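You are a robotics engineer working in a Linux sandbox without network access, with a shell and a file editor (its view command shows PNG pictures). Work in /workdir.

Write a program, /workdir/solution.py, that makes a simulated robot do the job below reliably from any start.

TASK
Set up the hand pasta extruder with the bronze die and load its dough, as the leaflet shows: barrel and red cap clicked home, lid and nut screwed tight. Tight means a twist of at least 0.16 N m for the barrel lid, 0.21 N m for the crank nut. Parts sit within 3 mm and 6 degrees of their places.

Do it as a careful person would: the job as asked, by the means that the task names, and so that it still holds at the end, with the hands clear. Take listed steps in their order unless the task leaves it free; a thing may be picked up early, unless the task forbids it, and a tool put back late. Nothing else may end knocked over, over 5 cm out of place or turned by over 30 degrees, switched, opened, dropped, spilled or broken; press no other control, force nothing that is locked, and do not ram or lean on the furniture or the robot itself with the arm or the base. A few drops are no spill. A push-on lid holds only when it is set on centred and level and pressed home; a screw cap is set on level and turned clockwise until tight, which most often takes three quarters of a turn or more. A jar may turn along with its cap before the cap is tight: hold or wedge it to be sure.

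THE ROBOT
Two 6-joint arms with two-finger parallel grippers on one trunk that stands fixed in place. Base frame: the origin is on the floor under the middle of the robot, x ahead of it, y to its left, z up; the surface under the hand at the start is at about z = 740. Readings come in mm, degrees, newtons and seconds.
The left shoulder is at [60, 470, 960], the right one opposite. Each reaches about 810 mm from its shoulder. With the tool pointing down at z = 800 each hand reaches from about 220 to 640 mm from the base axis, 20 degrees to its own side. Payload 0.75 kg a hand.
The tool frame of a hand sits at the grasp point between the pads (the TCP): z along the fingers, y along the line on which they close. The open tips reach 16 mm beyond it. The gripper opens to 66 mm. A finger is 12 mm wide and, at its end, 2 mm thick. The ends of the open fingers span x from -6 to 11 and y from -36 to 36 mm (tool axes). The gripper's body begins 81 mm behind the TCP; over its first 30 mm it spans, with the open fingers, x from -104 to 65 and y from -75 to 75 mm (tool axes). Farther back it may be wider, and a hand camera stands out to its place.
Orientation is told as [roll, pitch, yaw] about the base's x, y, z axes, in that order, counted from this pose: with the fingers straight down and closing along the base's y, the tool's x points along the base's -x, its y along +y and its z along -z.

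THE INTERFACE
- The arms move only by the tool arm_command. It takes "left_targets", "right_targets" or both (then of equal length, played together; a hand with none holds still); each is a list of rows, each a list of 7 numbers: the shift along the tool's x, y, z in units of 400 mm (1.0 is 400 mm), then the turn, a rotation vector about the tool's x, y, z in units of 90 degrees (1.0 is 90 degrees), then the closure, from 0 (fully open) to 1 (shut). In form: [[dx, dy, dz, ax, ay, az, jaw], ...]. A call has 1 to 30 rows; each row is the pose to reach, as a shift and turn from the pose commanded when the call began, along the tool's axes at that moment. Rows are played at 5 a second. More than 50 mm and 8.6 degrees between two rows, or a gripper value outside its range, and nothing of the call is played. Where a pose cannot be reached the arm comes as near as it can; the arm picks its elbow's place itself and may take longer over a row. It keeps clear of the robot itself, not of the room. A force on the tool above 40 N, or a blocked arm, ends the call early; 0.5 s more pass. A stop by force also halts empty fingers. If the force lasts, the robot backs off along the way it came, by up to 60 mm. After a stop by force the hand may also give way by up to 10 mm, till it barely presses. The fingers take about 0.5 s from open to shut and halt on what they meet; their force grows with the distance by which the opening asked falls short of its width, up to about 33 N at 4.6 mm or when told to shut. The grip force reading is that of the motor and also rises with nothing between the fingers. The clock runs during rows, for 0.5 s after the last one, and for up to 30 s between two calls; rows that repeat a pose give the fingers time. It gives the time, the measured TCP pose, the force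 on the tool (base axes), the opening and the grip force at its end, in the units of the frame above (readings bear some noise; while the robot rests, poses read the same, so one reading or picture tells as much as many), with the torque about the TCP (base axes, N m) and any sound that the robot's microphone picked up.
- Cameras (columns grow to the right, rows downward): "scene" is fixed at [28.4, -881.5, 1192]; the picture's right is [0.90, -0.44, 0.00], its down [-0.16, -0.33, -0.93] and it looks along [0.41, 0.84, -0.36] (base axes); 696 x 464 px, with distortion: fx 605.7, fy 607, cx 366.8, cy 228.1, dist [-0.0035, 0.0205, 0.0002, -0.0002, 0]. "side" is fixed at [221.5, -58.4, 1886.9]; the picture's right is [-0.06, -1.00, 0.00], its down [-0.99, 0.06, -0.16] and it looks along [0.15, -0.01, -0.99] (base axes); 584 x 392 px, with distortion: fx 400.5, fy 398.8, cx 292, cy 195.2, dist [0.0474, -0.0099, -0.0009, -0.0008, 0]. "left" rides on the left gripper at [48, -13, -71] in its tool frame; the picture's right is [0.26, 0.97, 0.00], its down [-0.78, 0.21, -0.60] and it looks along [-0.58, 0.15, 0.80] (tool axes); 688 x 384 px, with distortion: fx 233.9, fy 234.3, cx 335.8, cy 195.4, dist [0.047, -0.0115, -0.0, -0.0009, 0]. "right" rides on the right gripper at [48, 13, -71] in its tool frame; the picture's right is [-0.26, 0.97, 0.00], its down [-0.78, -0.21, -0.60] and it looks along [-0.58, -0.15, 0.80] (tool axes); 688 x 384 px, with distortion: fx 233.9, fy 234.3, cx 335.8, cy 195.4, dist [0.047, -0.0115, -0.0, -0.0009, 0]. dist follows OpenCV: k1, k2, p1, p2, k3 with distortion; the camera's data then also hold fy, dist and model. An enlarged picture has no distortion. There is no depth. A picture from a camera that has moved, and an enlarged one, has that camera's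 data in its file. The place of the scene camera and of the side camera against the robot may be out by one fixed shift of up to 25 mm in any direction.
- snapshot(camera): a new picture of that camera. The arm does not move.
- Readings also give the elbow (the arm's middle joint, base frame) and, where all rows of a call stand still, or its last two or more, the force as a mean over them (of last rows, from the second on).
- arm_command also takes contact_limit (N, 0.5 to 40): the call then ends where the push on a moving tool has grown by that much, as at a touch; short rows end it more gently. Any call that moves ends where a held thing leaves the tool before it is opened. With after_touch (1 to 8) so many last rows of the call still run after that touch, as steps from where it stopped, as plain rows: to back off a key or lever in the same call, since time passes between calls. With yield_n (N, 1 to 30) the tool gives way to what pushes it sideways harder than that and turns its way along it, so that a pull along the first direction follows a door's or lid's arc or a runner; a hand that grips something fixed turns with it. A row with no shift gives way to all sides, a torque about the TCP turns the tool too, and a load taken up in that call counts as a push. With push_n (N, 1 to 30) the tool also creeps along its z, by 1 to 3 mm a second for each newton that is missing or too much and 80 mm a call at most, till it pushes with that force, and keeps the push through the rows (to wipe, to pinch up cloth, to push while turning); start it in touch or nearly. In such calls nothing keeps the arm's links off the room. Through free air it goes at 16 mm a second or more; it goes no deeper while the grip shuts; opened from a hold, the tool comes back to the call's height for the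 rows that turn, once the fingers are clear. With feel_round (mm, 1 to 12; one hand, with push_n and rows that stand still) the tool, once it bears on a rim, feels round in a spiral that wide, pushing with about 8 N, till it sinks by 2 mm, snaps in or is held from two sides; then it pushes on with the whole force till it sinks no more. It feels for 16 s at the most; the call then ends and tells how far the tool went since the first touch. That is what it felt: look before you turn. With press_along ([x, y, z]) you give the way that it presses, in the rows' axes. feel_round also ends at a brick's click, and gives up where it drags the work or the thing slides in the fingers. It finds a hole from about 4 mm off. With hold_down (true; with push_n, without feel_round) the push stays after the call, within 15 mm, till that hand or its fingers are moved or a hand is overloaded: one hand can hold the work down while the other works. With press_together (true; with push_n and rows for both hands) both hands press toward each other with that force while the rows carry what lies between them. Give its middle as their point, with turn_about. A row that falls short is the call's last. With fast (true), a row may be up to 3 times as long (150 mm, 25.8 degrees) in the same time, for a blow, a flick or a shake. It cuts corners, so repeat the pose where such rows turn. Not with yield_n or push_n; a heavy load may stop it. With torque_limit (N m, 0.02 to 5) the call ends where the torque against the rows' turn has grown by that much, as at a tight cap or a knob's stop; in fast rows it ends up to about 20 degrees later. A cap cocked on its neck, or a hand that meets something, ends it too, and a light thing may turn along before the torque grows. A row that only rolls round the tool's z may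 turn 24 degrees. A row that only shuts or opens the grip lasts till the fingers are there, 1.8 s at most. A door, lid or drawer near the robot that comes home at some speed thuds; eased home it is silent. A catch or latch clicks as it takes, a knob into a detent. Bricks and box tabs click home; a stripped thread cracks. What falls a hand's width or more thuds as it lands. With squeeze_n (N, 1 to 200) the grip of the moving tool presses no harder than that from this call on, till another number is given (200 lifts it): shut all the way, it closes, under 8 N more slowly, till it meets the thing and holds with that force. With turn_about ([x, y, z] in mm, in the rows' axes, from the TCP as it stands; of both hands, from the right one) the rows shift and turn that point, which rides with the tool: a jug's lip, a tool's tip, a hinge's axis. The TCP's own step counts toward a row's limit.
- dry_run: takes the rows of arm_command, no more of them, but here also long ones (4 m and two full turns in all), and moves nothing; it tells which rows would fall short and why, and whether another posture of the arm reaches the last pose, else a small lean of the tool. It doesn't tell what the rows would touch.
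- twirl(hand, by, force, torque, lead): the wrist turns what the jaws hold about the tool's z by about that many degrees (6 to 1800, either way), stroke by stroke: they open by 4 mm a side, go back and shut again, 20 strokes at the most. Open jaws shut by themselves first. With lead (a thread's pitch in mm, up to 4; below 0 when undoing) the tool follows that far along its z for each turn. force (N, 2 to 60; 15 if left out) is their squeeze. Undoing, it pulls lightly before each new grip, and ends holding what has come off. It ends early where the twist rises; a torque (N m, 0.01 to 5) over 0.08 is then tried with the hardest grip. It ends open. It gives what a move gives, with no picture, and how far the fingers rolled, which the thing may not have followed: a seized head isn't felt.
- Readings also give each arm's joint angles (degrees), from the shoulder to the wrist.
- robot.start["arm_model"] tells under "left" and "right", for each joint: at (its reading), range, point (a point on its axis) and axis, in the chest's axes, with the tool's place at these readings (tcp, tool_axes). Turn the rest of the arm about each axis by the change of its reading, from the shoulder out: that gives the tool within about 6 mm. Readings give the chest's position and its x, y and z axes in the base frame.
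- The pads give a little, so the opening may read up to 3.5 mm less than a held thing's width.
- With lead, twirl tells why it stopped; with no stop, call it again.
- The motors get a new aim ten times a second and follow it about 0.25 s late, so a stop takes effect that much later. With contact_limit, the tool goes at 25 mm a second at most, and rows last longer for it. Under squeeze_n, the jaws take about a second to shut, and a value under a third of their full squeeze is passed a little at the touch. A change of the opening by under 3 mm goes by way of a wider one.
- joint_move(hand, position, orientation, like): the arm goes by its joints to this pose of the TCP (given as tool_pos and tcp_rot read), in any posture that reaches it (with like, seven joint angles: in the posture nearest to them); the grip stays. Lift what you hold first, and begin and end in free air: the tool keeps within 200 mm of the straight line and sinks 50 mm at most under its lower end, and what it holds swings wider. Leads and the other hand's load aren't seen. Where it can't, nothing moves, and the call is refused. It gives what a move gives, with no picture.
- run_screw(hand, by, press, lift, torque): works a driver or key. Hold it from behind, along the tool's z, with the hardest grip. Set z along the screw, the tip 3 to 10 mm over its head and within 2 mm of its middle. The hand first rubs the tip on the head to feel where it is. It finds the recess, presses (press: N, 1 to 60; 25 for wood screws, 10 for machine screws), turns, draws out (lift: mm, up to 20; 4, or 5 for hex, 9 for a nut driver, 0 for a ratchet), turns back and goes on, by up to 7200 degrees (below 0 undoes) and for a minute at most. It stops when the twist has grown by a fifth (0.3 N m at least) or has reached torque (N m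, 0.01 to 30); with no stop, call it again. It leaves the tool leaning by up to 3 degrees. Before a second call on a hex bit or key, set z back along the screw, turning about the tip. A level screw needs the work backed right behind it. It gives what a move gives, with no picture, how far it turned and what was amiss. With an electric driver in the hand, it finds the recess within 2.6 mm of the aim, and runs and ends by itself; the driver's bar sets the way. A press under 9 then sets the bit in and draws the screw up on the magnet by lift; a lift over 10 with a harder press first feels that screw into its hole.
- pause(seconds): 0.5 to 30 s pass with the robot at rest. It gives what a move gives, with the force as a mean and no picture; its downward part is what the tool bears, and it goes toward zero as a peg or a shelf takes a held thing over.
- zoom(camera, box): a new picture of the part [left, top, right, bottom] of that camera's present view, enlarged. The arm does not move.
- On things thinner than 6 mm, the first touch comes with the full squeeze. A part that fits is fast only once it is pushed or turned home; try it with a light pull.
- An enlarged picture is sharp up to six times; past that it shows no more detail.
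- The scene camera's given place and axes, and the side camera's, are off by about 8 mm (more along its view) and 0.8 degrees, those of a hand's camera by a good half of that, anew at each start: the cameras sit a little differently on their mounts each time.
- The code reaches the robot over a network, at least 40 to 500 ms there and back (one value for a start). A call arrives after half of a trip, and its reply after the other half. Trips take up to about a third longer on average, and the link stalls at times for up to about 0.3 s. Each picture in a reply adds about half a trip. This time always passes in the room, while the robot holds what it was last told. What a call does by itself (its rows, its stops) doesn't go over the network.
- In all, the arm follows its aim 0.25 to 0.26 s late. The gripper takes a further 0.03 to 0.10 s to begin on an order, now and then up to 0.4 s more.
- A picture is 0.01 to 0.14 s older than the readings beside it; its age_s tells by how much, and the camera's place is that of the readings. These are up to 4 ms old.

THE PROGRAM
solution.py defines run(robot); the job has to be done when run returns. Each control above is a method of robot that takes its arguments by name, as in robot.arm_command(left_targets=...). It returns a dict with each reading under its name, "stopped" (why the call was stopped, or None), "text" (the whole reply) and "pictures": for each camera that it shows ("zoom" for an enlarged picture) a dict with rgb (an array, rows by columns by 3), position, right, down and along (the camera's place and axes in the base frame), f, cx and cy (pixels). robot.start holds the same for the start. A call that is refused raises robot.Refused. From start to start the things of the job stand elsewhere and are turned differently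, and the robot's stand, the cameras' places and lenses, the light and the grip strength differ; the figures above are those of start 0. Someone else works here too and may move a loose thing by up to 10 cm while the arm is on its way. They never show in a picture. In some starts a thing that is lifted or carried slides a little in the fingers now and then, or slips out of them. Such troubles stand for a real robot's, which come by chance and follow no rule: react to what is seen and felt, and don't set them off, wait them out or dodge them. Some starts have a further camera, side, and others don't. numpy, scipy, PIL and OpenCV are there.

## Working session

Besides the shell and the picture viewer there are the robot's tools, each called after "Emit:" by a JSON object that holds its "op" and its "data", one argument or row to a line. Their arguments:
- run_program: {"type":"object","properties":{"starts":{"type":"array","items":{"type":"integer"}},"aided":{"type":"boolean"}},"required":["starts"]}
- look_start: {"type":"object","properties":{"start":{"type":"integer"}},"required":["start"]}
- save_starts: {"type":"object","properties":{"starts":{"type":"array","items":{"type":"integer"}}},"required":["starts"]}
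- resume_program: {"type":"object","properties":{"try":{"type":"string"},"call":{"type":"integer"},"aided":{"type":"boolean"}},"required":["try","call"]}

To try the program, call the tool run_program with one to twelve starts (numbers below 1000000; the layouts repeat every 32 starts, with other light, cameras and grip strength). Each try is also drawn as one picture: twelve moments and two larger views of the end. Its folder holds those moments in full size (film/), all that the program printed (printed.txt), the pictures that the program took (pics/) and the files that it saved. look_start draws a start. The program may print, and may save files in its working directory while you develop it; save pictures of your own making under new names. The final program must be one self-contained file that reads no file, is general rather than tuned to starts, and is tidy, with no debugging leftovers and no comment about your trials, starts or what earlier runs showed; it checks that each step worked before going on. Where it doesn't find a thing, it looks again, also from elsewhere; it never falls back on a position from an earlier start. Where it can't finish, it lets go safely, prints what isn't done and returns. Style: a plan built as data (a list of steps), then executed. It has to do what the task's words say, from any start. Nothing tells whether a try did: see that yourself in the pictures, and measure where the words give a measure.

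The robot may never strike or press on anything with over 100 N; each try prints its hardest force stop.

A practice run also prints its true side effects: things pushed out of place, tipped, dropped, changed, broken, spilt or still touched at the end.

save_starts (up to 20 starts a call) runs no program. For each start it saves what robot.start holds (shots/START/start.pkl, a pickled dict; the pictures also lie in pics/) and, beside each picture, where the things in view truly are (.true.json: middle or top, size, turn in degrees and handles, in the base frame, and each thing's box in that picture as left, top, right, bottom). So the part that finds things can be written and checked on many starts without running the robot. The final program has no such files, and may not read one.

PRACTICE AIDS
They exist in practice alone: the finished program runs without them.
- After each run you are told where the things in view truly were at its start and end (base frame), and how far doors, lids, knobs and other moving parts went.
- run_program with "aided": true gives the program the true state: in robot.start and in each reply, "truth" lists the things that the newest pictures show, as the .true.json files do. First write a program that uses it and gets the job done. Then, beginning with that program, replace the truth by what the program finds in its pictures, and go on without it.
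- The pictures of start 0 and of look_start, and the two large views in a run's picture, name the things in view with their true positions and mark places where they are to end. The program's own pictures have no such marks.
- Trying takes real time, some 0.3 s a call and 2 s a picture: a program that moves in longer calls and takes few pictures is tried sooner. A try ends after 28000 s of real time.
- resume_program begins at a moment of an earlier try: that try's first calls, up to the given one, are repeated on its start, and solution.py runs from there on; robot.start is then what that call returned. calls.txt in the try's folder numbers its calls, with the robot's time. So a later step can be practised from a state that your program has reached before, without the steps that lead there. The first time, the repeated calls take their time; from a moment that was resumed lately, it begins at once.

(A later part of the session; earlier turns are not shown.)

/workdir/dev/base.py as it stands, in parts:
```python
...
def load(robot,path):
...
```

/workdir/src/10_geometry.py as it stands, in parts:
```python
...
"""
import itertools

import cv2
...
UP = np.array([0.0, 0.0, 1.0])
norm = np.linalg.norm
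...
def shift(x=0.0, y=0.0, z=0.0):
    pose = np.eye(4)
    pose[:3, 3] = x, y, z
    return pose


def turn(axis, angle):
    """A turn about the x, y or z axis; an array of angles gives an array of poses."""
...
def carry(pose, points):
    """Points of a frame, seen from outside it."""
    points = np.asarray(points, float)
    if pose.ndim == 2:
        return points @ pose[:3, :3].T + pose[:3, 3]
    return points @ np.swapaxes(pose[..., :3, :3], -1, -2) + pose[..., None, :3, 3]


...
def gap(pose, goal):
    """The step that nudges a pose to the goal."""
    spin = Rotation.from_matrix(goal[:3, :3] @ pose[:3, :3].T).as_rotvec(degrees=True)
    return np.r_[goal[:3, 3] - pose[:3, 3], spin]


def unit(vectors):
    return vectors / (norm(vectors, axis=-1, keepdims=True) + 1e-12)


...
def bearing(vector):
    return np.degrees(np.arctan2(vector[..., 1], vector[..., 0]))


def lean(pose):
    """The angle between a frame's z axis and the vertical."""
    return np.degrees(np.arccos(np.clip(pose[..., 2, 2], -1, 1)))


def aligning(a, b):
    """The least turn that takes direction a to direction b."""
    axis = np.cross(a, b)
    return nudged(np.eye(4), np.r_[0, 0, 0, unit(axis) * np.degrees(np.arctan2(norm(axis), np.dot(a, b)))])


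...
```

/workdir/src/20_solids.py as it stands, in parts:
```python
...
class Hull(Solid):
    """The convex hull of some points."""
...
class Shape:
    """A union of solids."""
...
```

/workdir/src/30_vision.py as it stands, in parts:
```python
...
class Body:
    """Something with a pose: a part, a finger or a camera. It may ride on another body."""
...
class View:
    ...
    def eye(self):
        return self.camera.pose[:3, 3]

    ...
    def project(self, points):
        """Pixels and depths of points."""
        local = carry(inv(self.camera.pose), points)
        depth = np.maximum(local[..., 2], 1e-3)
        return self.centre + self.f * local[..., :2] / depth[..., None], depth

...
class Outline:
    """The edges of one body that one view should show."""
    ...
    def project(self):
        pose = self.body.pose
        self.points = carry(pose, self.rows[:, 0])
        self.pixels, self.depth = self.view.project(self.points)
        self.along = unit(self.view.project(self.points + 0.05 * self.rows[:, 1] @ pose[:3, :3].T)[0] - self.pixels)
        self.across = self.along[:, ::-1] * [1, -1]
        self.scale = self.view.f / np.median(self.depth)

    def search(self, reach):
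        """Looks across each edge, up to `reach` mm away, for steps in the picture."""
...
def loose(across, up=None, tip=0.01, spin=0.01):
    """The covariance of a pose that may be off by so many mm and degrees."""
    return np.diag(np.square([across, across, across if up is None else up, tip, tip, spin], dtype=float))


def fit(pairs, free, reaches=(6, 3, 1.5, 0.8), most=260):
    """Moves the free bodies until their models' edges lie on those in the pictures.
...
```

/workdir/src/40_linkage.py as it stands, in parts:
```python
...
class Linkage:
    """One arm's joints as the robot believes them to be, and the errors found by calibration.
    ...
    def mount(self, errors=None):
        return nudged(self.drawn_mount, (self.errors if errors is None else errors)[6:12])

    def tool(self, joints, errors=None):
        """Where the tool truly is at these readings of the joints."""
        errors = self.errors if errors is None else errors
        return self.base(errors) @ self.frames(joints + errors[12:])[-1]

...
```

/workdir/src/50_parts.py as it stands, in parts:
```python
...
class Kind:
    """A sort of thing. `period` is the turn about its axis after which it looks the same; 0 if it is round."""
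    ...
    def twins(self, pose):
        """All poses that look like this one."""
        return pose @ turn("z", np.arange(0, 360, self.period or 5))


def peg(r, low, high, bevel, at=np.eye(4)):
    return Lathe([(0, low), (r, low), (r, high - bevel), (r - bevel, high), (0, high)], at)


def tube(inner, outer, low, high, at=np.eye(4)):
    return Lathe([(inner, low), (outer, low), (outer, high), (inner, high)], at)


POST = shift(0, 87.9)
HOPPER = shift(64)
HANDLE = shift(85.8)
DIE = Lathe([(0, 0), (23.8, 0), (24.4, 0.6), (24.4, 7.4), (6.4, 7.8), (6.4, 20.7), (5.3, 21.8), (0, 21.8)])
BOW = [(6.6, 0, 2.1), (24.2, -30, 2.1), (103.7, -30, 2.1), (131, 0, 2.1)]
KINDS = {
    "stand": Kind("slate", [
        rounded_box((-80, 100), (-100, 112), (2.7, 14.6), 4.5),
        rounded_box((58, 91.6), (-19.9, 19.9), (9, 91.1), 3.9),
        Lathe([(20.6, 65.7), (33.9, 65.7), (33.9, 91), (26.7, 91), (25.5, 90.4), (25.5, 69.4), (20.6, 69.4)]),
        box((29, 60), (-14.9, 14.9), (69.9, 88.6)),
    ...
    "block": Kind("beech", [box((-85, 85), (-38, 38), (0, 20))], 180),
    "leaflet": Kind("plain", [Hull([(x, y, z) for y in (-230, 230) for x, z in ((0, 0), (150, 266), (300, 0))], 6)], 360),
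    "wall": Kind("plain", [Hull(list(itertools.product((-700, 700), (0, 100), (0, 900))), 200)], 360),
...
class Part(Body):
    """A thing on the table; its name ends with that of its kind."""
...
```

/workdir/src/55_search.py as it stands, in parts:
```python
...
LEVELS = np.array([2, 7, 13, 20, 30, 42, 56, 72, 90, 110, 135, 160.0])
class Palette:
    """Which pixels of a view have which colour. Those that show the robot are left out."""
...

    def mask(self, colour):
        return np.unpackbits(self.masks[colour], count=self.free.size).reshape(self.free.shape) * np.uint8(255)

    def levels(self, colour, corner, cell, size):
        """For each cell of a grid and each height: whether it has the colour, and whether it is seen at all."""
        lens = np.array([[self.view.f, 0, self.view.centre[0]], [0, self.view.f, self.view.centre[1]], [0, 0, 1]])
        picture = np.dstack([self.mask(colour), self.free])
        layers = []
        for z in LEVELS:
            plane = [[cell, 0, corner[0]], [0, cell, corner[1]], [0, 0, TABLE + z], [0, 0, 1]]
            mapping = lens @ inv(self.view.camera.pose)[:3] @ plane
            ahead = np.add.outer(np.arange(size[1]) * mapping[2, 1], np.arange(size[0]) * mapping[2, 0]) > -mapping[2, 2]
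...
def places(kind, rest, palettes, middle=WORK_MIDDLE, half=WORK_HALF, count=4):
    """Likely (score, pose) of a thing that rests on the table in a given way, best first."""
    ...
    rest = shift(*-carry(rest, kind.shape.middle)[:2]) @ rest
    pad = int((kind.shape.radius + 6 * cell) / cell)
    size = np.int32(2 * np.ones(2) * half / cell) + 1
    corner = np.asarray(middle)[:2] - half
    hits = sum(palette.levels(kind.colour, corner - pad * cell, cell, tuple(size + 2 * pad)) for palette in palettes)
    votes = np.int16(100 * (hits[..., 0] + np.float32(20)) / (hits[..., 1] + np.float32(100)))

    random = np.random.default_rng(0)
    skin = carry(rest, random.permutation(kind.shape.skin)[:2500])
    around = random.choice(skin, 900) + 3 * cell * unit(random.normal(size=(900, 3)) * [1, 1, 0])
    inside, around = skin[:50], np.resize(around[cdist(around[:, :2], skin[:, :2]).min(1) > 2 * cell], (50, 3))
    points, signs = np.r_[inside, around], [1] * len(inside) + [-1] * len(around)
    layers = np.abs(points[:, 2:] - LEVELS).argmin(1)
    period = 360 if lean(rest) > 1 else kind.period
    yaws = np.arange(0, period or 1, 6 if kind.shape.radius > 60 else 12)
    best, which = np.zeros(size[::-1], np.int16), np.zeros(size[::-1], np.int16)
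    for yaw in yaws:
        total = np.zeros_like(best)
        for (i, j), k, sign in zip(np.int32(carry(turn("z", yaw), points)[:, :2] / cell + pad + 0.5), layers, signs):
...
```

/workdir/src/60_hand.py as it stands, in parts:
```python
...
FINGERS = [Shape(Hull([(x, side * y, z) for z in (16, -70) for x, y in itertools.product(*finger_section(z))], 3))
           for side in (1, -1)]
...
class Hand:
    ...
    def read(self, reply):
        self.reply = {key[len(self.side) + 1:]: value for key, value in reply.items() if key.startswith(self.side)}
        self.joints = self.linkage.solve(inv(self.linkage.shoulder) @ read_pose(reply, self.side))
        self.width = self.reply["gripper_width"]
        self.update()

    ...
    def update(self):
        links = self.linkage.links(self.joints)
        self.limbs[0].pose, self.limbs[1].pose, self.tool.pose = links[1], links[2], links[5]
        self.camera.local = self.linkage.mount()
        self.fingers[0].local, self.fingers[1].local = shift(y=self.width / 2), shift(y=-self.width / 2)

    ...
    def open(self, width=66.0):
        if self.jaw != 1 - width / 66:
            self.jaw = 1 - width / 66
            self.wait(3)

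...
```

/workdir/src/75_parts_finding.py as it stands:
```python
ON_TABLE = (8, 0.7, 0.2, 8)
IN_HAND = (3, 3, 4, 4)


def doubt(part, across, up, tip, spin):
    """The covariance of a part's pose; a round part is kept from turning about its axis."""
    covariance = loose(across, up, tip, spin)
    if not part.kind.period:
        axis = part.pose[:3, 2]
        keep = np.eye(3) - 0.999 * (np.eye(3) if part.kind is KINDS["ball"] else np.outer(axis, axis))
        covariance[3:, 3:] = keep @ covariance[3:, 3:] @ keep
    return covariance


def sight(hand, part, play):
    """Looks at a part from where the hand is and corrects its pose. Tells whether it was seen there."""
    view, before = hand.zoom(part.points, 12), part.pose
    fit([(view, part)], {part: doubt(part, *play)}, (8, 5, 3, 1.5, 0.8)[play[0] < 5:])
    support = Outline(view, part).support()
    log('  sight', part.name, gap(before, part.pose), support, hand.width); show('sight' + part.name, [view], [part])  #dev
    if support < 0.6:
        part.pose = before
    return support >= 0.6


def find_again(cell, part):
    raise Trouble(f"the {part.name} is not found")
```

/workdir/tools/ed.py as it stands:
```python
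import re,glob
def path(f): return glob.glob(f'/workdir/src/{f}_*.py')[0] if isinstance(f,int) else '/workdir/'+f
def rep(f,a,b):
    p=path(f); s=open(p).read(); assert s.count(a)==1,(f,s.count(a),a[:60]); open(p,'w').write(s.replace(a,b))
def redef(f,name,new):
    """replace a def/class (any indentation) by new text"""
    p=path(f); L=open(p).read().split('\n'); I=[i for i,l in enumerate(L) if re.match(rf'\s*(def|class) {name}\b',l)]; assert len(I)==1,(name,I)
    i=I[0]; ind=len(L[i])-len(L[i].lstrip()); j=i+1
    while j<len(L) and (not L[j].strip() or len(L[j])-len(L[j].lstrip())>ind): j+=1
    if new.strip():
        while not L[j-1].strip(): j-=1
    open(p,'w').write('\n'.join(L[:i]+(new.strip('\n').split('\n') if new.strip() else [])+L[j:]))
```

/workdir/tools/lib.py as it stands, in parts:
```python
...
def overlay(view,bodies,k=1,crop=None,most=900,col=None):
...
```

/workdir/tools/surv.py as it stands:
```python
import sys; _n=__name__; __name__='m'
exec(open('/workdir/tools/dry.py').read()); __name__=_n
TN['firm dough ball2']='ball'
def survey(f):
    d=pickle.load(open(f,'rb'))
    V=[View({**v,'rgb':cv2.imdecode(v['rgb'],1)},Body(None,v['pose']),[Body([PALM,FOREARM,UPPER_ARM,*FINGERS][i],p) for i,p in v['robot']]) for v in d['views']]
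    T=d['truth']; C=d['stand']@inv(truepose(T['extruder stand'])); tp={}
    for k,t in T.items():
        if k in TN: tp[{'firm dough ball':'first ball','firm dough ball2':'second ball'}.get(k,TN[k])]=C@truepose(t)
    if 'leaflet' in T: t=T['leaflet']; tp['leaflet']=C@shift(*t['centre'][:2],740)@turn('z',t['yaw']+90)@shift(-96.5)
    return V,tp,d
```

View /workdir/view/a.png

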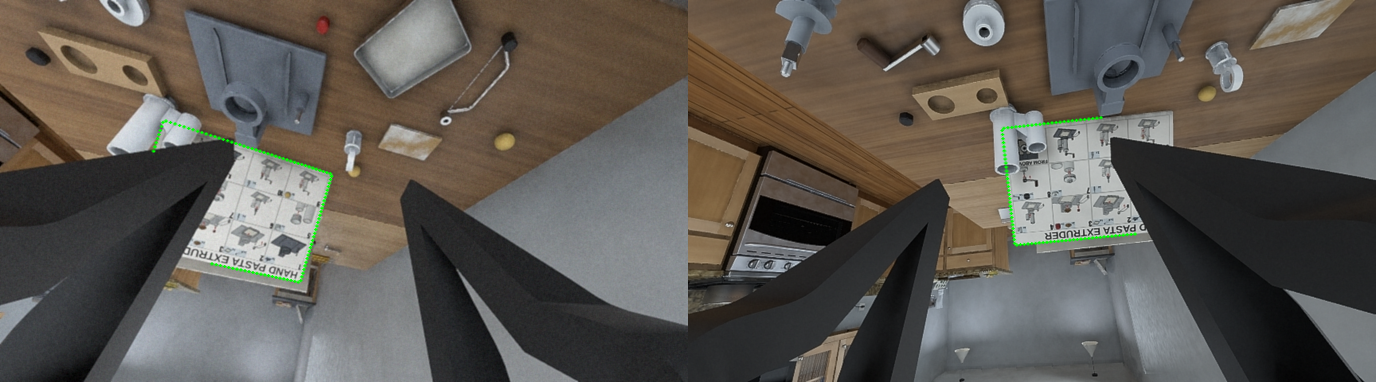

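```bash
cd /workdir && python3 - <<'E'
exec(open('tools/ed.py').read())
rep(50,'''    "leaflet": Kind("plain", [Hull([(x, y, z) for y in (-230, 230) for x, z in ((0, 0), (150, 266), (300, 0))], 6)], 360),''',
'''    "leaflet": Kind("pale", [
        Hull([(x, y, z) for y in (-210, 210) for x, z in ((0, 0), (137, 265), (140, 263), (4, 0))], 6)], 360),''')
rep(50,'''        return pose @ turn("z", np.arange(0, 360, self.period or 5))
''','''        return pose @ turn("z", np.arange(0, 360, self.period or 5))

    @functools.cached_property
    def rests(self):
        """The poses in which it stays on a level surface, found by letting it topple; upright comes first."""
        corners = self.shape.skin[ConvexHull(self.shape.skin).vertices]
        weight, random, poses = self.shape.skin.mean(0), np.random.default_rng(0), [np.eye(4)]
        for down in ((0, -1, 0), (0, 1, 0), (-1, 0, 0), (1, 0, 0), (0, 0, 1)):
            for size in np.geomspace(0.04, 0.002, 120):
                tries = unit(np.r_[[down], down + size * random.normal(size=(30, 3))])
                down = tries[(tries @ (corners - weight).T).max(1).argmin()]
            if all((self.twins(np.eye(4))[:, :3, :3] @ down @ -pose[2, :3]).max() < 0.95 for pose in poses):
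                poses.append(shift(z=(corners @ down).max()) @ aligning(down, -UP))
        return poses
''')
rep(10,'import itertools\n','import functools\nimport itertools\n')
rep(55,'''    def mask(self, colour):
        return np.unpackbits(self.masks[colour], count=self.free.size).reshape(self.free.shape) * np.uint8(255)
''','''    def mask(self, colour):
        return np.unpackbits(self.masks[colour], count=self.free.size).reshape(self.free.shape) * self.free

    def leave_out(self, thing):
        """Strikes out the pixels of a thing that is known."""
        for solid in thing.shape.solids:
            pixels, depth = self.view.project(carry(thing.pose, solid.skin))
            if (depth > 20).any():
                outline = cv2.convexHull(np.int32(pixels[depth > 20].round()))
                cv2.polylines(cv2.fillConvexPoly(self.free, outline, 0), [outline], True, 0, 3)
''')
rep(55,'''    skin = carry(rest, random.permutation(kind.shape.skin)[:2500])
''','''    skin = carry(rest, random.permutation(kind.shape.skin)[:2500])
    skin = skin[skin[:, 2] < LEVELS[-1] + 12]
''')
E
cat > /tmp/new75.py <<'E'


def candidates(part, palettes, rests, middle, half):
    """Poses at which the part may be, each fitted to the best views of it, as (worth, pose); best first."""
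    guesses = [guess for rest in rests for guess in places(part.kind, rest, palettes, middle, half)]
    found = []
    for score, pose in sorted(guesses, key=lambda guess: -guess[0])[:4]:
        ghost = Part(part.name, pose)
        views = sorted((palette.view for palette in palettes),
                       key=lambda view: -Outline(view, ghost, 30).share / norm(view.eye - ghost.middle))[:5]
        fit([(view, ghost) for view in views], {ghost: doubt(ghost, 8, 4, 0.3 + 4 * (lean(pose) > 1), 10)},
            (10, 7, 5, 3), 120)
        lines = [Outline(view, ghost) for view in views]
        support = np.average([line.support() for line in lines], weights=[line.share + 0.01 for line in lines])
        found.append((support + score / 2, ghost.pose, score, support))
    return sorted(found, key=lambda choice: -choice[0])
E
cat /tmp/new75.py >> src/75_parts_finding.py
cat > /tmp/d3.py <<'E'
exec(open('/workdir/tools/surv.py').read())
if '-r' in sys.argv:
  for n,k in KINDS.items():
    if k.grips: print(n,[(r[2].round(2)) for r in k.rests[1:]])
ORDER='leaflet,pan,block,barrel,board,die,first ball,second ball,cap,auger,pusher,lid,funnel,crank,wire arm,steel die,nut'.split(',')
for s in [a for a in sys.argv[1:] if a.isdigit()]:
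    V,tp,d=survey(f'/workdir/runs/041_start{s}/survey.pkl'); t0=time.process_time(); P=[Palette(v) for v in V]; st=Part('stand',d['stand']); out=[]
    def know(t):
        for p in P: p.leave_out(t); p.view.screens.append(t)
    know(st)
    for n in ORDER:
        part=Part(n,np.eye(4)); rests=part.kind.rests if n in('barrel','crank') else [np.eye(4)]
        mid,half=(st.pose[:2,3]+[30,0],np.array([270,590])) if n!='leaflet' else (st.pose[:2,3]+[250,0],np.array([120,250]))
        c=candidates(part,P,rests,mid,half); part.pose=c[0][1]; know(part)
        def err(p): return norm(carry(p,part.shape.middle)-carry(tp[n],part.shape.middle)) if n in tp else -1
        other=[x for x in c[1:] if norm(carry(x[1],part.shape.middle)-part.middle)>15]
        out.append(f"{n[:6]} {c[0][2]:.2f}/{c[0][3]:.2f}"+(f" e{err(c[0][1]):.0f}!!" if err(c[0][1])>4 else '')+(f" ({other[0][2]:.2f}/{other[0][3]:.2f})" if other and other[0][0]>c[0][0]-.25 else ''))
    print(f'L{s} {time.process_time()-t0:.0f}s:',', '.join(out).replace('0.','.'),flush=True)
E
export OMP_NUM_THREADS=1 OPENBLAS_NUM_THREADS=1; (python3 /tmp/d3.py -r 1 4 6 7 8 > /tmp/a.txt 2>&1 & python3 /tmp/d3.py 10 11 12 13 18 > /tmp/b.txt 2>&1; wait); cat /tmp/a.txt /tmp/b.txt | sed 's/array//g; s/  */ /g'
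```

```text
pan [([ 0., 0., 1., 20.])]
wire arm [([ 0. , 0.6, -0.8, 21.2]), ([-0. , -1. , -0. , 8.9])]
die [([-0. , 1. , 0. , 24.4]), ([ 0. , 0. , 1. , 21.8])]
cap [([-0.1, 1. , 0. , 8.3]), ([ 0. , 0. , 1. , 16.1])]
barrel [([-0.1, 1. , -0.1, 32. ]), ([-0.1, -1. , -0.1, 32. ]), ([ 0.7, 0.7, -0.1, 32. ])]
funnel [([ 0.1, 1. , 0.1, 24.3]), ([ 0., 0., 1., 36.])]
auger [([ 0. , 1. , 0. , 19.2]), ([-0.3, 0.9, 0. , 19.2])]
lid [([-0. , 1. , -0. , 29.5]), ([ 0. , 0. , 1. , 29.7])]
crank [([ 0. , 1. , 0. , 10.9]), ([ 0. , -1. , 0. , 10.9]), ([ 0.4, -0.2, -0.9, 24.2])]
nut [([-0.1, 1. , 0. , 14. ]), ([ 0., 0., 1., 18.])]
ball [([ 0. , 1. , -0.1, 17.3]), ([ 0.1, -0. , -1. , 30.5])]
pusher [([ 0. , 1. , 0.1, 15.9]), ([ 1., -0., -0., 16.])]
L1 20s: leafle .58/.96, pan .59/.84, block .50/.92, barrel .63/.86, board .69/.81, die .80/.84, first .65/.99 (.50/.91), second .50/.91 (.16/.92), cap .60/.77 e11!! (.40/.75), auger .61/.60 e5!! (.52/.46), pusher .71/.89, lid .58/.78, funnel .65/.87, crank .50/.61 e29!! (.52/.50), wire a .45/.90, steel .85/.88, nut .58/.81
L4 22s: leafle .42/.68 e105!! (.41/.56), pan .55/.77 e6!!, block .41/.93, barrel .51/.36 e51!! (.51/.32), board .68/.76, die .82/.93, first .68/.95 e313!! (.50/.85), second .50/.85 e314!!, cap .77/.80, auger .65/.64, pusher .64/.71, lid .63/.82, funnel .53/.71, crank .54/.59 e32!! (.49/.46), wire a .37/.85 e8!!, steel .86/.89, nut .50/.85
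L6 19s: leafle .64/.94, pan .54/.79, block .42/.98, barrel .61/.80, board .71/.81, die .80/.90, first .63/.98 e121!! (.60/.99), second .60/.99 e122!!, cap .72/.79, auger .30/.62 (.57/.47), pusher .69/.73, lid .67/.73, funnel .37/.89, crank .53/.75 (.62/.64), wire a .50/.88, steel .88/.85, nut .58/.75
L7 21s: leafle .53/.90, pan .55/.79, block .48/.83, barrel .49/.27 e54!! (.46/.23), board .62/.88, die .85/.87, first .63/.99 e250!!, second .12/.99, cap .76/.83, auger .60/.69 e6!!, pusher .67/.83, lid .69/.68, funnel .52/.84, crank .51/.59 e32!! (.49/.52), wire a .49/.94, steel .88/.81, nut .57/.75
L8 22s: leafle .59/.92, pan .52/.83, block .42/.91, barrel .44/.30 e42!! (.42/.30), board .65/.78, die .64/.88, first .65/.99 (.64/.93), second .64/.93 (.16/.99), cap .76/.76, auger .42/.79, pusher .55/.78, lid .59/.72 (.36/.67), funnel .40/.86, crank .58/.57 e30!! (.51/.42), wire a .49/.89, steel .91/.82, nut .61/.85
L10 19s: leafle .57/.54 e8!! (.41/.57), pan .58/.73, block .30/.61 e6!!, barrel .40/.29 e720!! (.45/.22), board .69/.80, die .84/.81, first .67/.99 e332!! (.72/.92), second .72/.92 e336!!, cap .77/.76, auger .44/.59 e7!!, pusher .37/.34 e233!! (.42/.30), lid .68/.73 e5!!, funnel .48/.78, crank .47/.50 e545!! (.46/.47), wire a .46/.75, steel .86/.77 e4!!, nut .55/.80 e6!!
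L11 18s: leafle .41/.82, pan .54/.79 e4!!, block .37/.82 e7!!, barrel .45/.29 e36!! (.53/.24), board .62/.72, die .74/.73, first .69/.99 e335!! (.43/.91), second .43/.91 e336!! (.17/.82), cap .59/.78, auger .58/.71 e12!!, pusher .57/.65 e9!!, lid .56/.64 e10!! (.47/.51), funnel .62/.83, crank .53/.46 e434!! (.42/.47), wire a .42/.81, steel .69/.66 e6!!, nut .56/.70 e9!!
L12 22s: leafle .64/.96 e5!!, pan .60/.69, block .43/.81 (.41/.63), barrel .59/.38 e32!! (.49/.33), board .64/.77, die .67/.81, first .60/.98 e138!! (.23/.95), second .23/.95 e138!! (.14/.97), cap .80/.78, auger .62/.55 (.51/.46), pusher .60/.54 (.41/.43), lid .72/.83, funnel .50/.74, crank .52/.69 e28!! (.55/.49), wire a .52/.85, steel .88/.87, nut .54/.87
L13 24s: leafle .42/.38 e156!! (.41/.32), pan .57/.83, block .45/.94, barrel .41/.32 e66!! (.40/.30), board .67/.86, die .80/.91, first .68/.96 e84!! (.67/.87), second .67/.87 e85!!, cap .75/.80, auger .36/.87, pusher .70/.52 e4!!, lid .42/.51 e323!! (.43/.38), funnel .20/.41 e397!! (.22/.39), crank .61/.62 e29!! (.55/.53), wire a .52/.84, steel .86/.87, nut .58/.87
L18 21s: leafle .59/.95 e5!!, pan .66/.71, block .52/.87, barrel .52/.71 e5!!, board .72/.79, die .86/.88, first .69/.99 (.57/.99), second .57/.99 e4!! (.17/.98), cap .70/.86, auger .65/.68, pusher .62/.66, lid .51/.69, funnel .48/.66, crank .52/.57 e29!! (.58/.41), wire a .54/.83, steel .90/.87, nut .58/.83
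```

```bash
cd /workdir && cat > /tmp/d4.py <<'E'
exec(open('/workdir/tools/surv.py').read())
np.set_printoptions(precision=1)
for s in (10,11,4,8):
    f=glob.glob(f'/workdir/runs/041_start{s}/ck/*.pkl')[0]; st=pickle.load(open(f,'rb'))
    V,tp,d=survey(f'/workdir/runs/041_start{s}/survey.pkl'); print('L',s,'stand yaw',bearing(d['stand'][:,0]).round(2))
    for k,(a,l,_) in enumerate(st['hands']):
        L=Linkage.__new__(Linkage); vars(L).update(l); print(' ',L.errors)
        r=np.array([gap(L.tool(q)@L.mount(),p) for q,p,w in L.sightings]); print('   res',norm(r[:,:3],axis=1),'chi',np.array([norm(w@x) for x,(q,p,w) in zip(r,L.sightings)]))
        for n in ('steel die','die','first ball','funnel'):
            o=[]
            for v in V[8*k:8*k+8]:
                p=Part(n,tp[n])
                if Outline(v,p).share>.9:
                    fit([(v,p)],{p:doubt(p,8,.01,.01,1)},(10,7,5,3)); o.append(gap(tp[n],p.pose)[:2])
            if o: print('   ',n,np.array(o).round().astype(int).tolist())
E
export OMP_NUM_THREADS=1 OPENBLAS_NUM_THREADS=1; python3 /tmp/d4.py | sed 's/  */ /g; s/, /,/g'
```

```text
L 10 stand yaw -1.21
 [ 0.1 -3.9 1.6 0.1 0.1 -1.1 -1.1 5.3 4. -0.4 -0.2 -0. -0. 0.1 -0.4 0.1 -3.4 -2.7]
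 res [1.1 0.2 0.5 0.4 0.2 0.5 0.5] chi [1.4 0.8 0.9 1. 0.3 0.7 2.1]
 steel die [[-1,-1],[0,0]]
 die [[0,0],[1,0]]
 first ball [[-1,-1],[-1,0],[0,0],[1,0],[-1,2]]
 funnel [[-2,-1],[-1,-1],[0,-1],[1,-1],[-1,2]]
 [ 0.1 4. 0.1 -0.3 -0. 0.1 -2.1 -0.4 2. -0.5 -0.1 -0. 0. -0. 0.3 -4.8 1.1 -1.2]
 res [1.8 1.5 1.7 1.4 1.8 0.8 2.1] chi [1.2 1.3 1.3 2. 1.3 1.2 2. ]
 steel die [[-1,0],[0,0],[0,-1],[-2,2],[-2,2]]
L 11 stand yaw -0.37
 [ 0.2 0.5 2. -0.1 0.1 1.1 -1.5 -2.2 -5.9 -0.5 -0.1 -0. 0. -0.5 0.4 -5.5 -0.5 -4.6]
 res [0.7 0.7 1. 0.7 0.2 1.8 0.2] chi [1.6 0.8 1. 2. 1.3 1.2 1. ]
 steel die [[2,1],[1,2]]
 die [[2,1],[1,2]]
 first ball [[1,-1],[1,-1],[0,0],[0,0],[0,0]]
 funnel [[1,1],[1,0],[1,0],[0,1],[0,0]]
 [ 0.2 -0.2 -3.4 0.3 1.1 -1.2 9.2 3.3 -13.9 0. 0.1 -0. -0. -0.9 0.2 1. 2.9 -1.6]
 res [1.1 2.8 1.2 2.5 1.3 0.4 0.9] chi [3. 1.9 2.5 1.8 2.3 1.3 2.2]
 steel die [[1,5],[-1,5],[-1,3],[-6,4],[-5,8]]
 die [[-1,3],[-5,4],[-4,9]]
L 4 stand yaw -0.35
 [ 0.1 -1.8 0.6 -0.1 0.1 1.1 1.7 5.1 7.9 -0.2 -0.1 -0. 0. 0.1 -0.1 -3.5 -1.5 1.7]
 res [0.5 2.6 1.1 1.1 0.5 1. 2. ] chi [1.5 3.2 6.4 6.6 1.5 1.6 1.9]
 steel die [[0,-1]]
 die [[-1,0]]
 first ball [[-2,-3],[-2,-2],[-3,-1],[-3,0],[-1,-3]]
 funnel [[-1,-1],[-1,-1],[-1,-6]]
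 [ 0. 1.9 2. -0.7 0.1 1.7 0.1 -0.7 8.3 -0.2 -0.3 -0. 0. -0.1 -0.4 -5.9 0.1 -1.1]
 res [0.9 0.5 0.4 0.9 0.5 1.7 0.8] chi [2.1 0.8 1.5 1.5 1.2 3.2 1.9]
 steel die [[-1,-2],[0,-2],[0,-2]]
 die [[-1,-3],[0,-2],[0,-2],[0,-1],[0,-2]]
 first ball [[-2,-3]]
 funnel [[0,-2]]
L 8 stand yaw 0.13
 [ 0. -0.6 2.6 0.2 -0. -0. 3. 4.4 0.1 -0.1 0.1 -0. -0. 0.2 -0.1 1.1 3.1 0.3]
 res [0.3 0.3 0.8 0.3 0.6 0.7 0.6] chi [0.7 1.1 0.9 0.4 0.5 0.7 0.5]
 steel die [[-1,0],[0,0]]
 first ball [[-3,-1],[-3,-1],[-2,-1],[-1,-2],[-1,1],[-1,1]]
 funnel [[-2,0],[-1,0],[0,0],[1,-1]]
 [ 0. 0.6 1.2 -0.2 -0. 0.6 -0.6 -3.7 -2.8 -0. 0.3 0. 0. 0.2 -0.2 -0.7 1.5 3.1]
 res [0.5 0.7 2.9 0.5 0.6 1.1 1. ] chi [1.3 1.1 2. 1.3 0.8 1.5 1. ]
 steel die [[0,-2],[0,-1],[1,0],[1,0]]
 die [[2,-2],[2,0],[1,0],[2,1],[2,0],[2,-1]]
 first ball [[-1,0],[-1,-1]]
 funnel [[2,1]]
```

```bash
cd /workdir && cat > /tmp/d5.py <<'E'
exec(open('/workdir/tools/surv.py').read())
np.set_printoptions(precision=1); ims=[]
for s in (1,4,6,7,8,10,11,12,13,18):
    V,tp,d=survey(f'/workdir/runs/041_start{s}/survey.pkl')
    st=pickle.load(open(glob.glob(f'/workdir/runs/041_start{s}/ck/*.pkl')[0],'rb'))
    print(s,[l['errors'][6:9] for a,l,_ in st['hands']])
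    if s in(8,10,11,12):
      for v in (V[3],V[11]): ims.append(overlay(v,v.screens[:2],2)[220:560,350:1040])
cv2.imwrite('/workdir/view/a.png',np.vstack([np.hstack(ims[k:k+2]) for k in range(0,8,2)])[::1])
E
rm -f view/a.png; export OMP_NUM_THREADS=1 OPENBLAS_NUM_THREADS=1; python3 /tmp/d5.py | sed 's/  */ /g; s/array//g'
```

```text
1 [([-0.9, 6.4, 3.7]), ([ 10.3, 2.4, -10. ])]
4 [([1.7, 5.1, 7.9]), ([ 0.1, -0.7, 8.3])]
6 [([ 0.8, -0.4, 1.8]), ([-5. , 2.1, 2.5])]
7 [([ 4.1, 0.9, -2.8]), ([-2.2, 2.8, 0.4])]
8 [([3. , 4.4, 0.1]), ([-0.6, -3.7, -2.8])]
10 [([-1.1, 5.3, 4. ]), ([-2.1, -0.4, 2. ])]
11 [([-1.5, -2.2, -5.9]), ([ 9.2, 3.3, -13.9])]
12 [([-3.3, -0.6, 5. ]), ([ 1.1, -0.2, -10.3])]
13 [([-7.1, 0.3, 11.3]), ([2.2, 0.9, 3.8])]
18 [([-1.8, -0.5, 2.5]), ([-1.3, 5.6, -2.5])]
```

View /workdir/view/a.png

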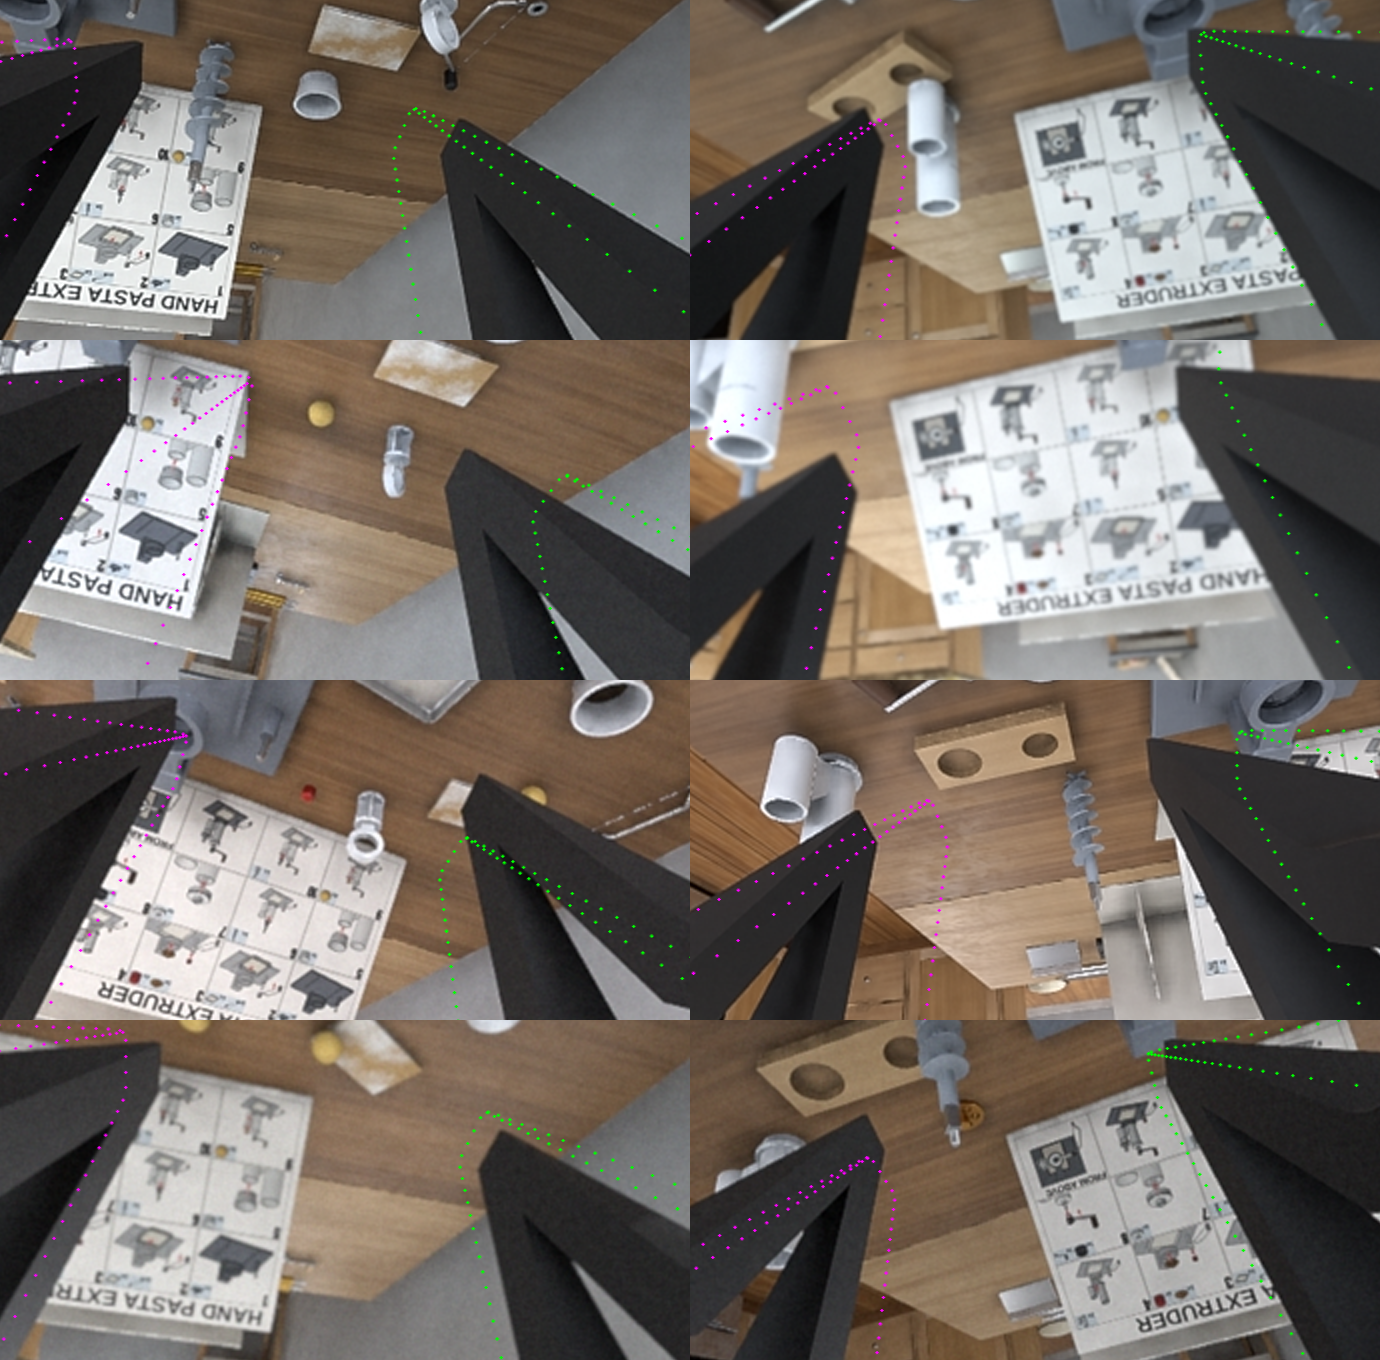

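```bash
cd /workdir && cat > /tmp/d5.py <<'E'
exec(open('/workdir/tools/surv.py').read())
np.set_printoptions(precision=1); ims=[]
for s in (1,4,6,7,8,10,11,12,13,18):
    V,tp,d=survey(f'/workdir/runs/041_start{s}/survey.pkl')
    st=pickle.load(open(glob.glob(f'/workdir/runs/041_start{s}/ck/*.pkl')[0],'rb')); o=[]
    for k,(a,l,_) in enumerate(st['hands']):
        L=Linkage.__new__(Linkage); vars(L).update(l); cam=Body(None,L.mount()); F=[Body(sh,shift(y=y)) for sh,y in zip(FINGERS,(33,-33))]
        vs=V[8*k:8*k+8]
        for v in vs: v.camera=cam; v.screens=[]
        if s in(1,11,13): ims.append(overlay(vs[3],F,2)[220:500,350:1040])
        c=fit(list(itertools.product(vs,F)),{cam:loose(8,8,.01,.01)},(6,4,2,1,.6),150)[cam]
        o+=[L.errors[6:9],gap(L.drawn_mount,cam.pose)[:3],round(np.mean([Outline(v,f).support() for v in vs for f in F]),2),'|']
    print(s,*o)
cv2.imwrite('/workdir/view/a.png',np.vstack([np.hstack(ims[k:k+2]) for k in range(0,6,2)])[::1])
E
rm -f view/a.png; export OMP_NUM_THREADS=1 OPENBLAS_NUM_THREADS=1; python3 /tmp/d5.py | sed 's/  */ /g; s/array//g'
```

```text
1 [-0.9 6.4 3.7] [-2.9 7.1 10.5] 0.6 | [ 10.3 2.4 -10. ] [ 9.4 2.7 -5.7] 0.54 |
4 [1.7 5.1 7.9] [ 0.1 5.1 17.6] 0.65 | [ 0.1 -0.7 8.3] [-0.1 -0.7 13.1] 0.54 |
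6 [ 0.8 -0.4 1.8] [-0.7 -0.2 8.5] 0.57 | [-5. 2.1 2.5] [-6.6 1.6 6.6] 0.54 |
7 [ 4.1 0.9 -2.8] [2.6 1.4 5.4] 0.57 | [-2.2 2.8 0.4] [-3.1 2. 7.1] 0.51 |
8 [3. 4.4 0.1] [1.4 4.6 7.5] 0.57 | [-0.6 -3.7 -2.8] [-3.4 -3.7 2. ] 0.55 |
10 [-1.1 5.3 4. ] [-2.4 5.3 10.9] 0.58 | [-2.1 -0.4 2. ] [-4. -1.6 10.9] 0.51 |
11 [-1.5 -2.2 -5.9] [-2.9 -1. 0.7] 0.55 | [ 9.2 3.3 -13.9] [ 8.6 5.6 -13.1] 0.49 |
12 [-3.3 -0.6 5. ] [-4.4 0. 12. ] 0.57 | [ 1.1 -0.2 -10.3] [-0.4 0.7 -9.5] 0.53 |
13 [-7.1 0.3 11.3] [-8.1 0.4 18. ] 0.56 | [2.2 0.9 3.8] [ 0.8 0.4 10.5] 0.61 |
18 [-1.8 -0.5 2.5] [-3.1 -0.1 10.4] 0.59 | [-1.3 5.6 -2.5] [-2.7 4.8 4.3] 0.54 |
```

View /workdir/view/a.png

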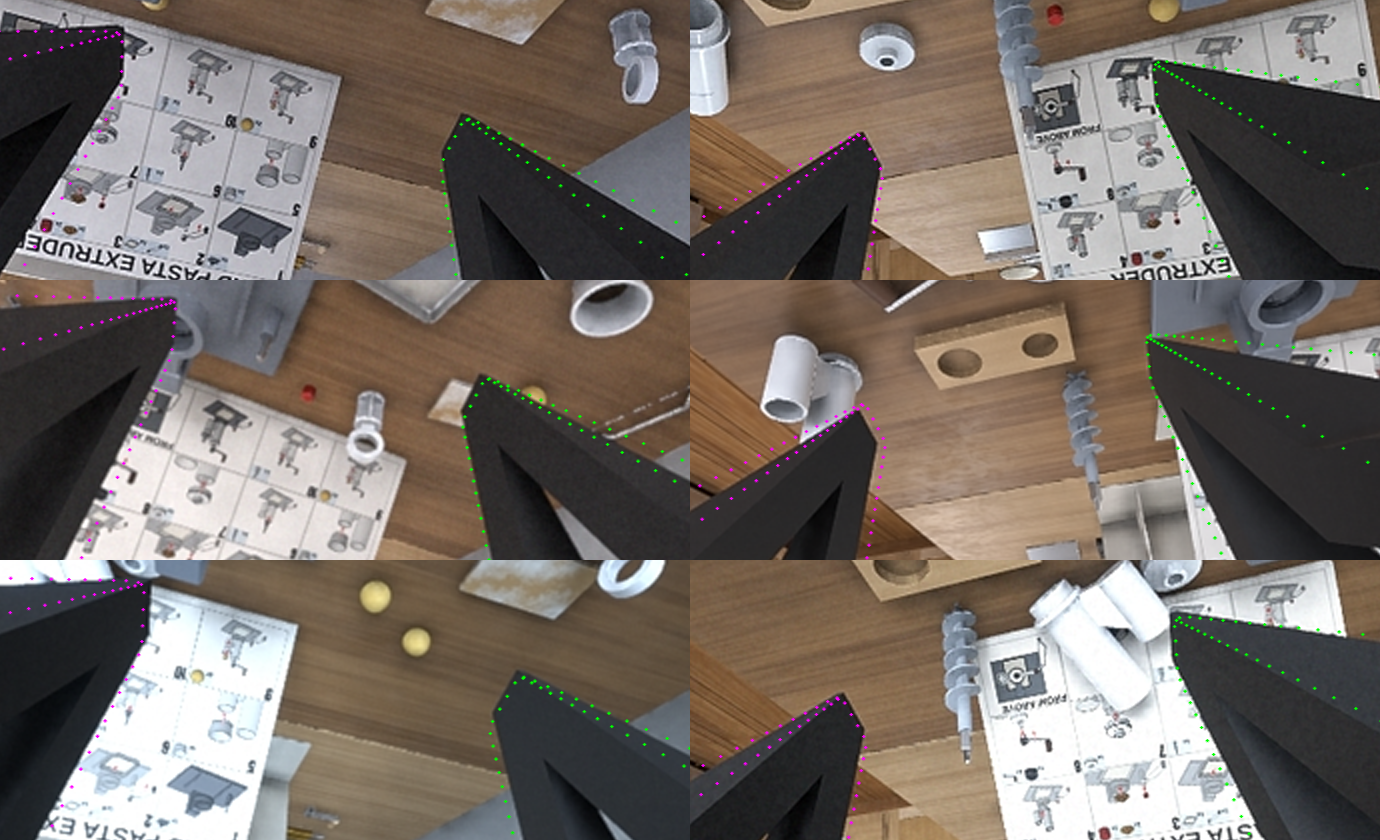

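```bash
cd /workdir && cat > /tmp/d6.py <<'E'
exec(open('/workdir/tools/surv.py').read())
np.set_printoptions(precision=2)
D=[]
for s in (1,4,6,7,8,10,11,12,13,18):
    V,tp,d=survey(f'/workdir/runs/041_start{s}/survey.pkl')
    st=pickle.load(open(glob.glob(f'/workdir/runs/041_start{s}/ck/*.pkl')[0],'rb'))
    for k,(a,l,_) in enumerate(st['hands']):
        L=Linkage.__new__(Linkage); vars(L).update(l); v=V[8*k]; v.rgb=np.uint8(np.mean([u.rgb for u in V[8*k:8*k+8]],0)); v.camera=Body(None,L.mount()); v.screens=[]; D.append((s,k,L,v,a['width']))
pickle.dump([(s,k,vars(L),v.rgb,v.f,v.centre,w) for s,k,L,v,w in D],open('/tmp/fing.pkl','wb'))
def shapes(p):
    x0,x1,y0,y1,z,a0,a1,b0,b1=p
    return [Shape(Hull([(x,side*y,z-56*t) for t in(0,.75) for x in(x0-a0*t,x1+a1*t) for y in(y0+b0*t,y1+b1*t)],1)) for side in(1,-1)]
def score(p,sp):
    F=[Body(sh,shift(y=y)) for sh,y in zip(shapes(p),(33,-33))]; tot=0
    for s,k,L,v,w in D:
        for f in F:
            o=Outline(v,f); o.search(3); off=o.found-(o.pixels*o.normal).sum(1)[:,None]; tot+=(o.strength*np.exp(-.5*(off/sp)**2)).max(1).mean()
    return tot/40
p=np.array([-4,8,.3,2.2,16,13,13,2.2,16.])
for sp,st in((3,1),(2,.5),(1.5,.3),(1,.15),(.7,.1)):
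    best=score(p,sp)
    for rep in range(2):
      for i in range(9):
        for sg in(1,-1):
            while True:
                q=p.copy(); q[i]+=sg*st*(1 if i>4 else .5); sc=score(q,sp)
                if sc>best: best,p=sc,q
                else: break
    print(sp,best,p)
    if sp<2:
        F=[Body(sh,shift(y=y)) for sh,y in zip(shapes(p),(33,-33))]
        for s,k,L,v,w in D: v.camera.pose=L.mount(); fit([(v,f) for f in F],{v.camera:loose(1,1,.01,.01)},(2,1,.6))
        m=np.median([gap(L.mount(),v.camera.pose)[:3] for s,k,L,v,w in D],0)
        for s,k,L,v,w in D: v.camera.pose=shift(*-m)@v.camera.pose
for s,k,L,v,w in D:
    v.camera.pose=L.mount(); c=fit([(v,f) for f in F],{v.camera:loose(5,5,.01,.01)},(3,2,1,.6))[v.camera]; print(s,k,gap(L.mount(),v.camera.pose)[:3].round(1),end='; ')
print(np.sqrt(np.diag(c)))
cv2.imwrite('/workdir/view/a.png',np.hstack([overlay(D[i][3],F,2)[200:600,350:1040] for i in(0,13)]))
E
rm -f view/a.png; export OMP_NUM_THREADS=1 OPENBLAS_NUM_THREADS=1; time python3 /tmp/d6.py | sed 's/  */ /g; s/array//g'
```

```text
3 0.6007250731743965 [-3. 8.5 0.3 2.2 16.5 12. 13. 2.2 16. ]
2 0.5309957137724319 [-2.75 8.25 0.3 2.45 16.75 13. 13. 2.2 16. ]
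1.5 0.470627008319893 [-2.6 8.1 0.3 2.45 16.9 13.3 13. 2.2 16. ]
1 0.4685480994762991 [-2.3 8.03 0.3 2.45 17.05 13.45 13.15 2.2 16. ]
0.7 0.39864991239546227 [-2.15 7.93 0.25 2.45 17.15 13.55 13.35 2.2 16. ]
1 0 [-0.3 0.6 -0.6]; 1 1 [ 0.1 -0.4 -0. ]; 4 0 [ 0.2 -0.2 0.8]; 4 1 [ 1. -0. -1.1]; 6 0 [ 0.1 -0.2 -1. ]; 6 1 [ 0. -0.9 0.3]; 7 0 [ 0.3 0.2 -0.2]; 7 1 [ 0.5 -0.6 -0.2]; 8 0 [-0. 0.1 -1. ]; 8 1 [-0.1 0.3 0.7]; 10 0 [ 0.3 -0.2 -0.7]; 10 1 [-0.2 -1. 0.7]; 11 0 [ 0.3 0.7 -0.7]; 11 1 [ 0.3 -0.3 1.6]; 12 0 [ 0.4 0.4 -0.6]; 12 1 [-0.2 -0.1 0.1]; 13 0 [ 0.1 -0.2 -1.1]; 13 1 [-0.1 -0.4 -0.6]; 18 0 [ 0.1 0.1 -0.5]; 18 1 [ 0.2 -0.6 0.2]; [0.04 0.04 0.07 0.01 0.01 0.01]
real	0m32.800s
user	0m32.477s
sys	0m0.231s
```

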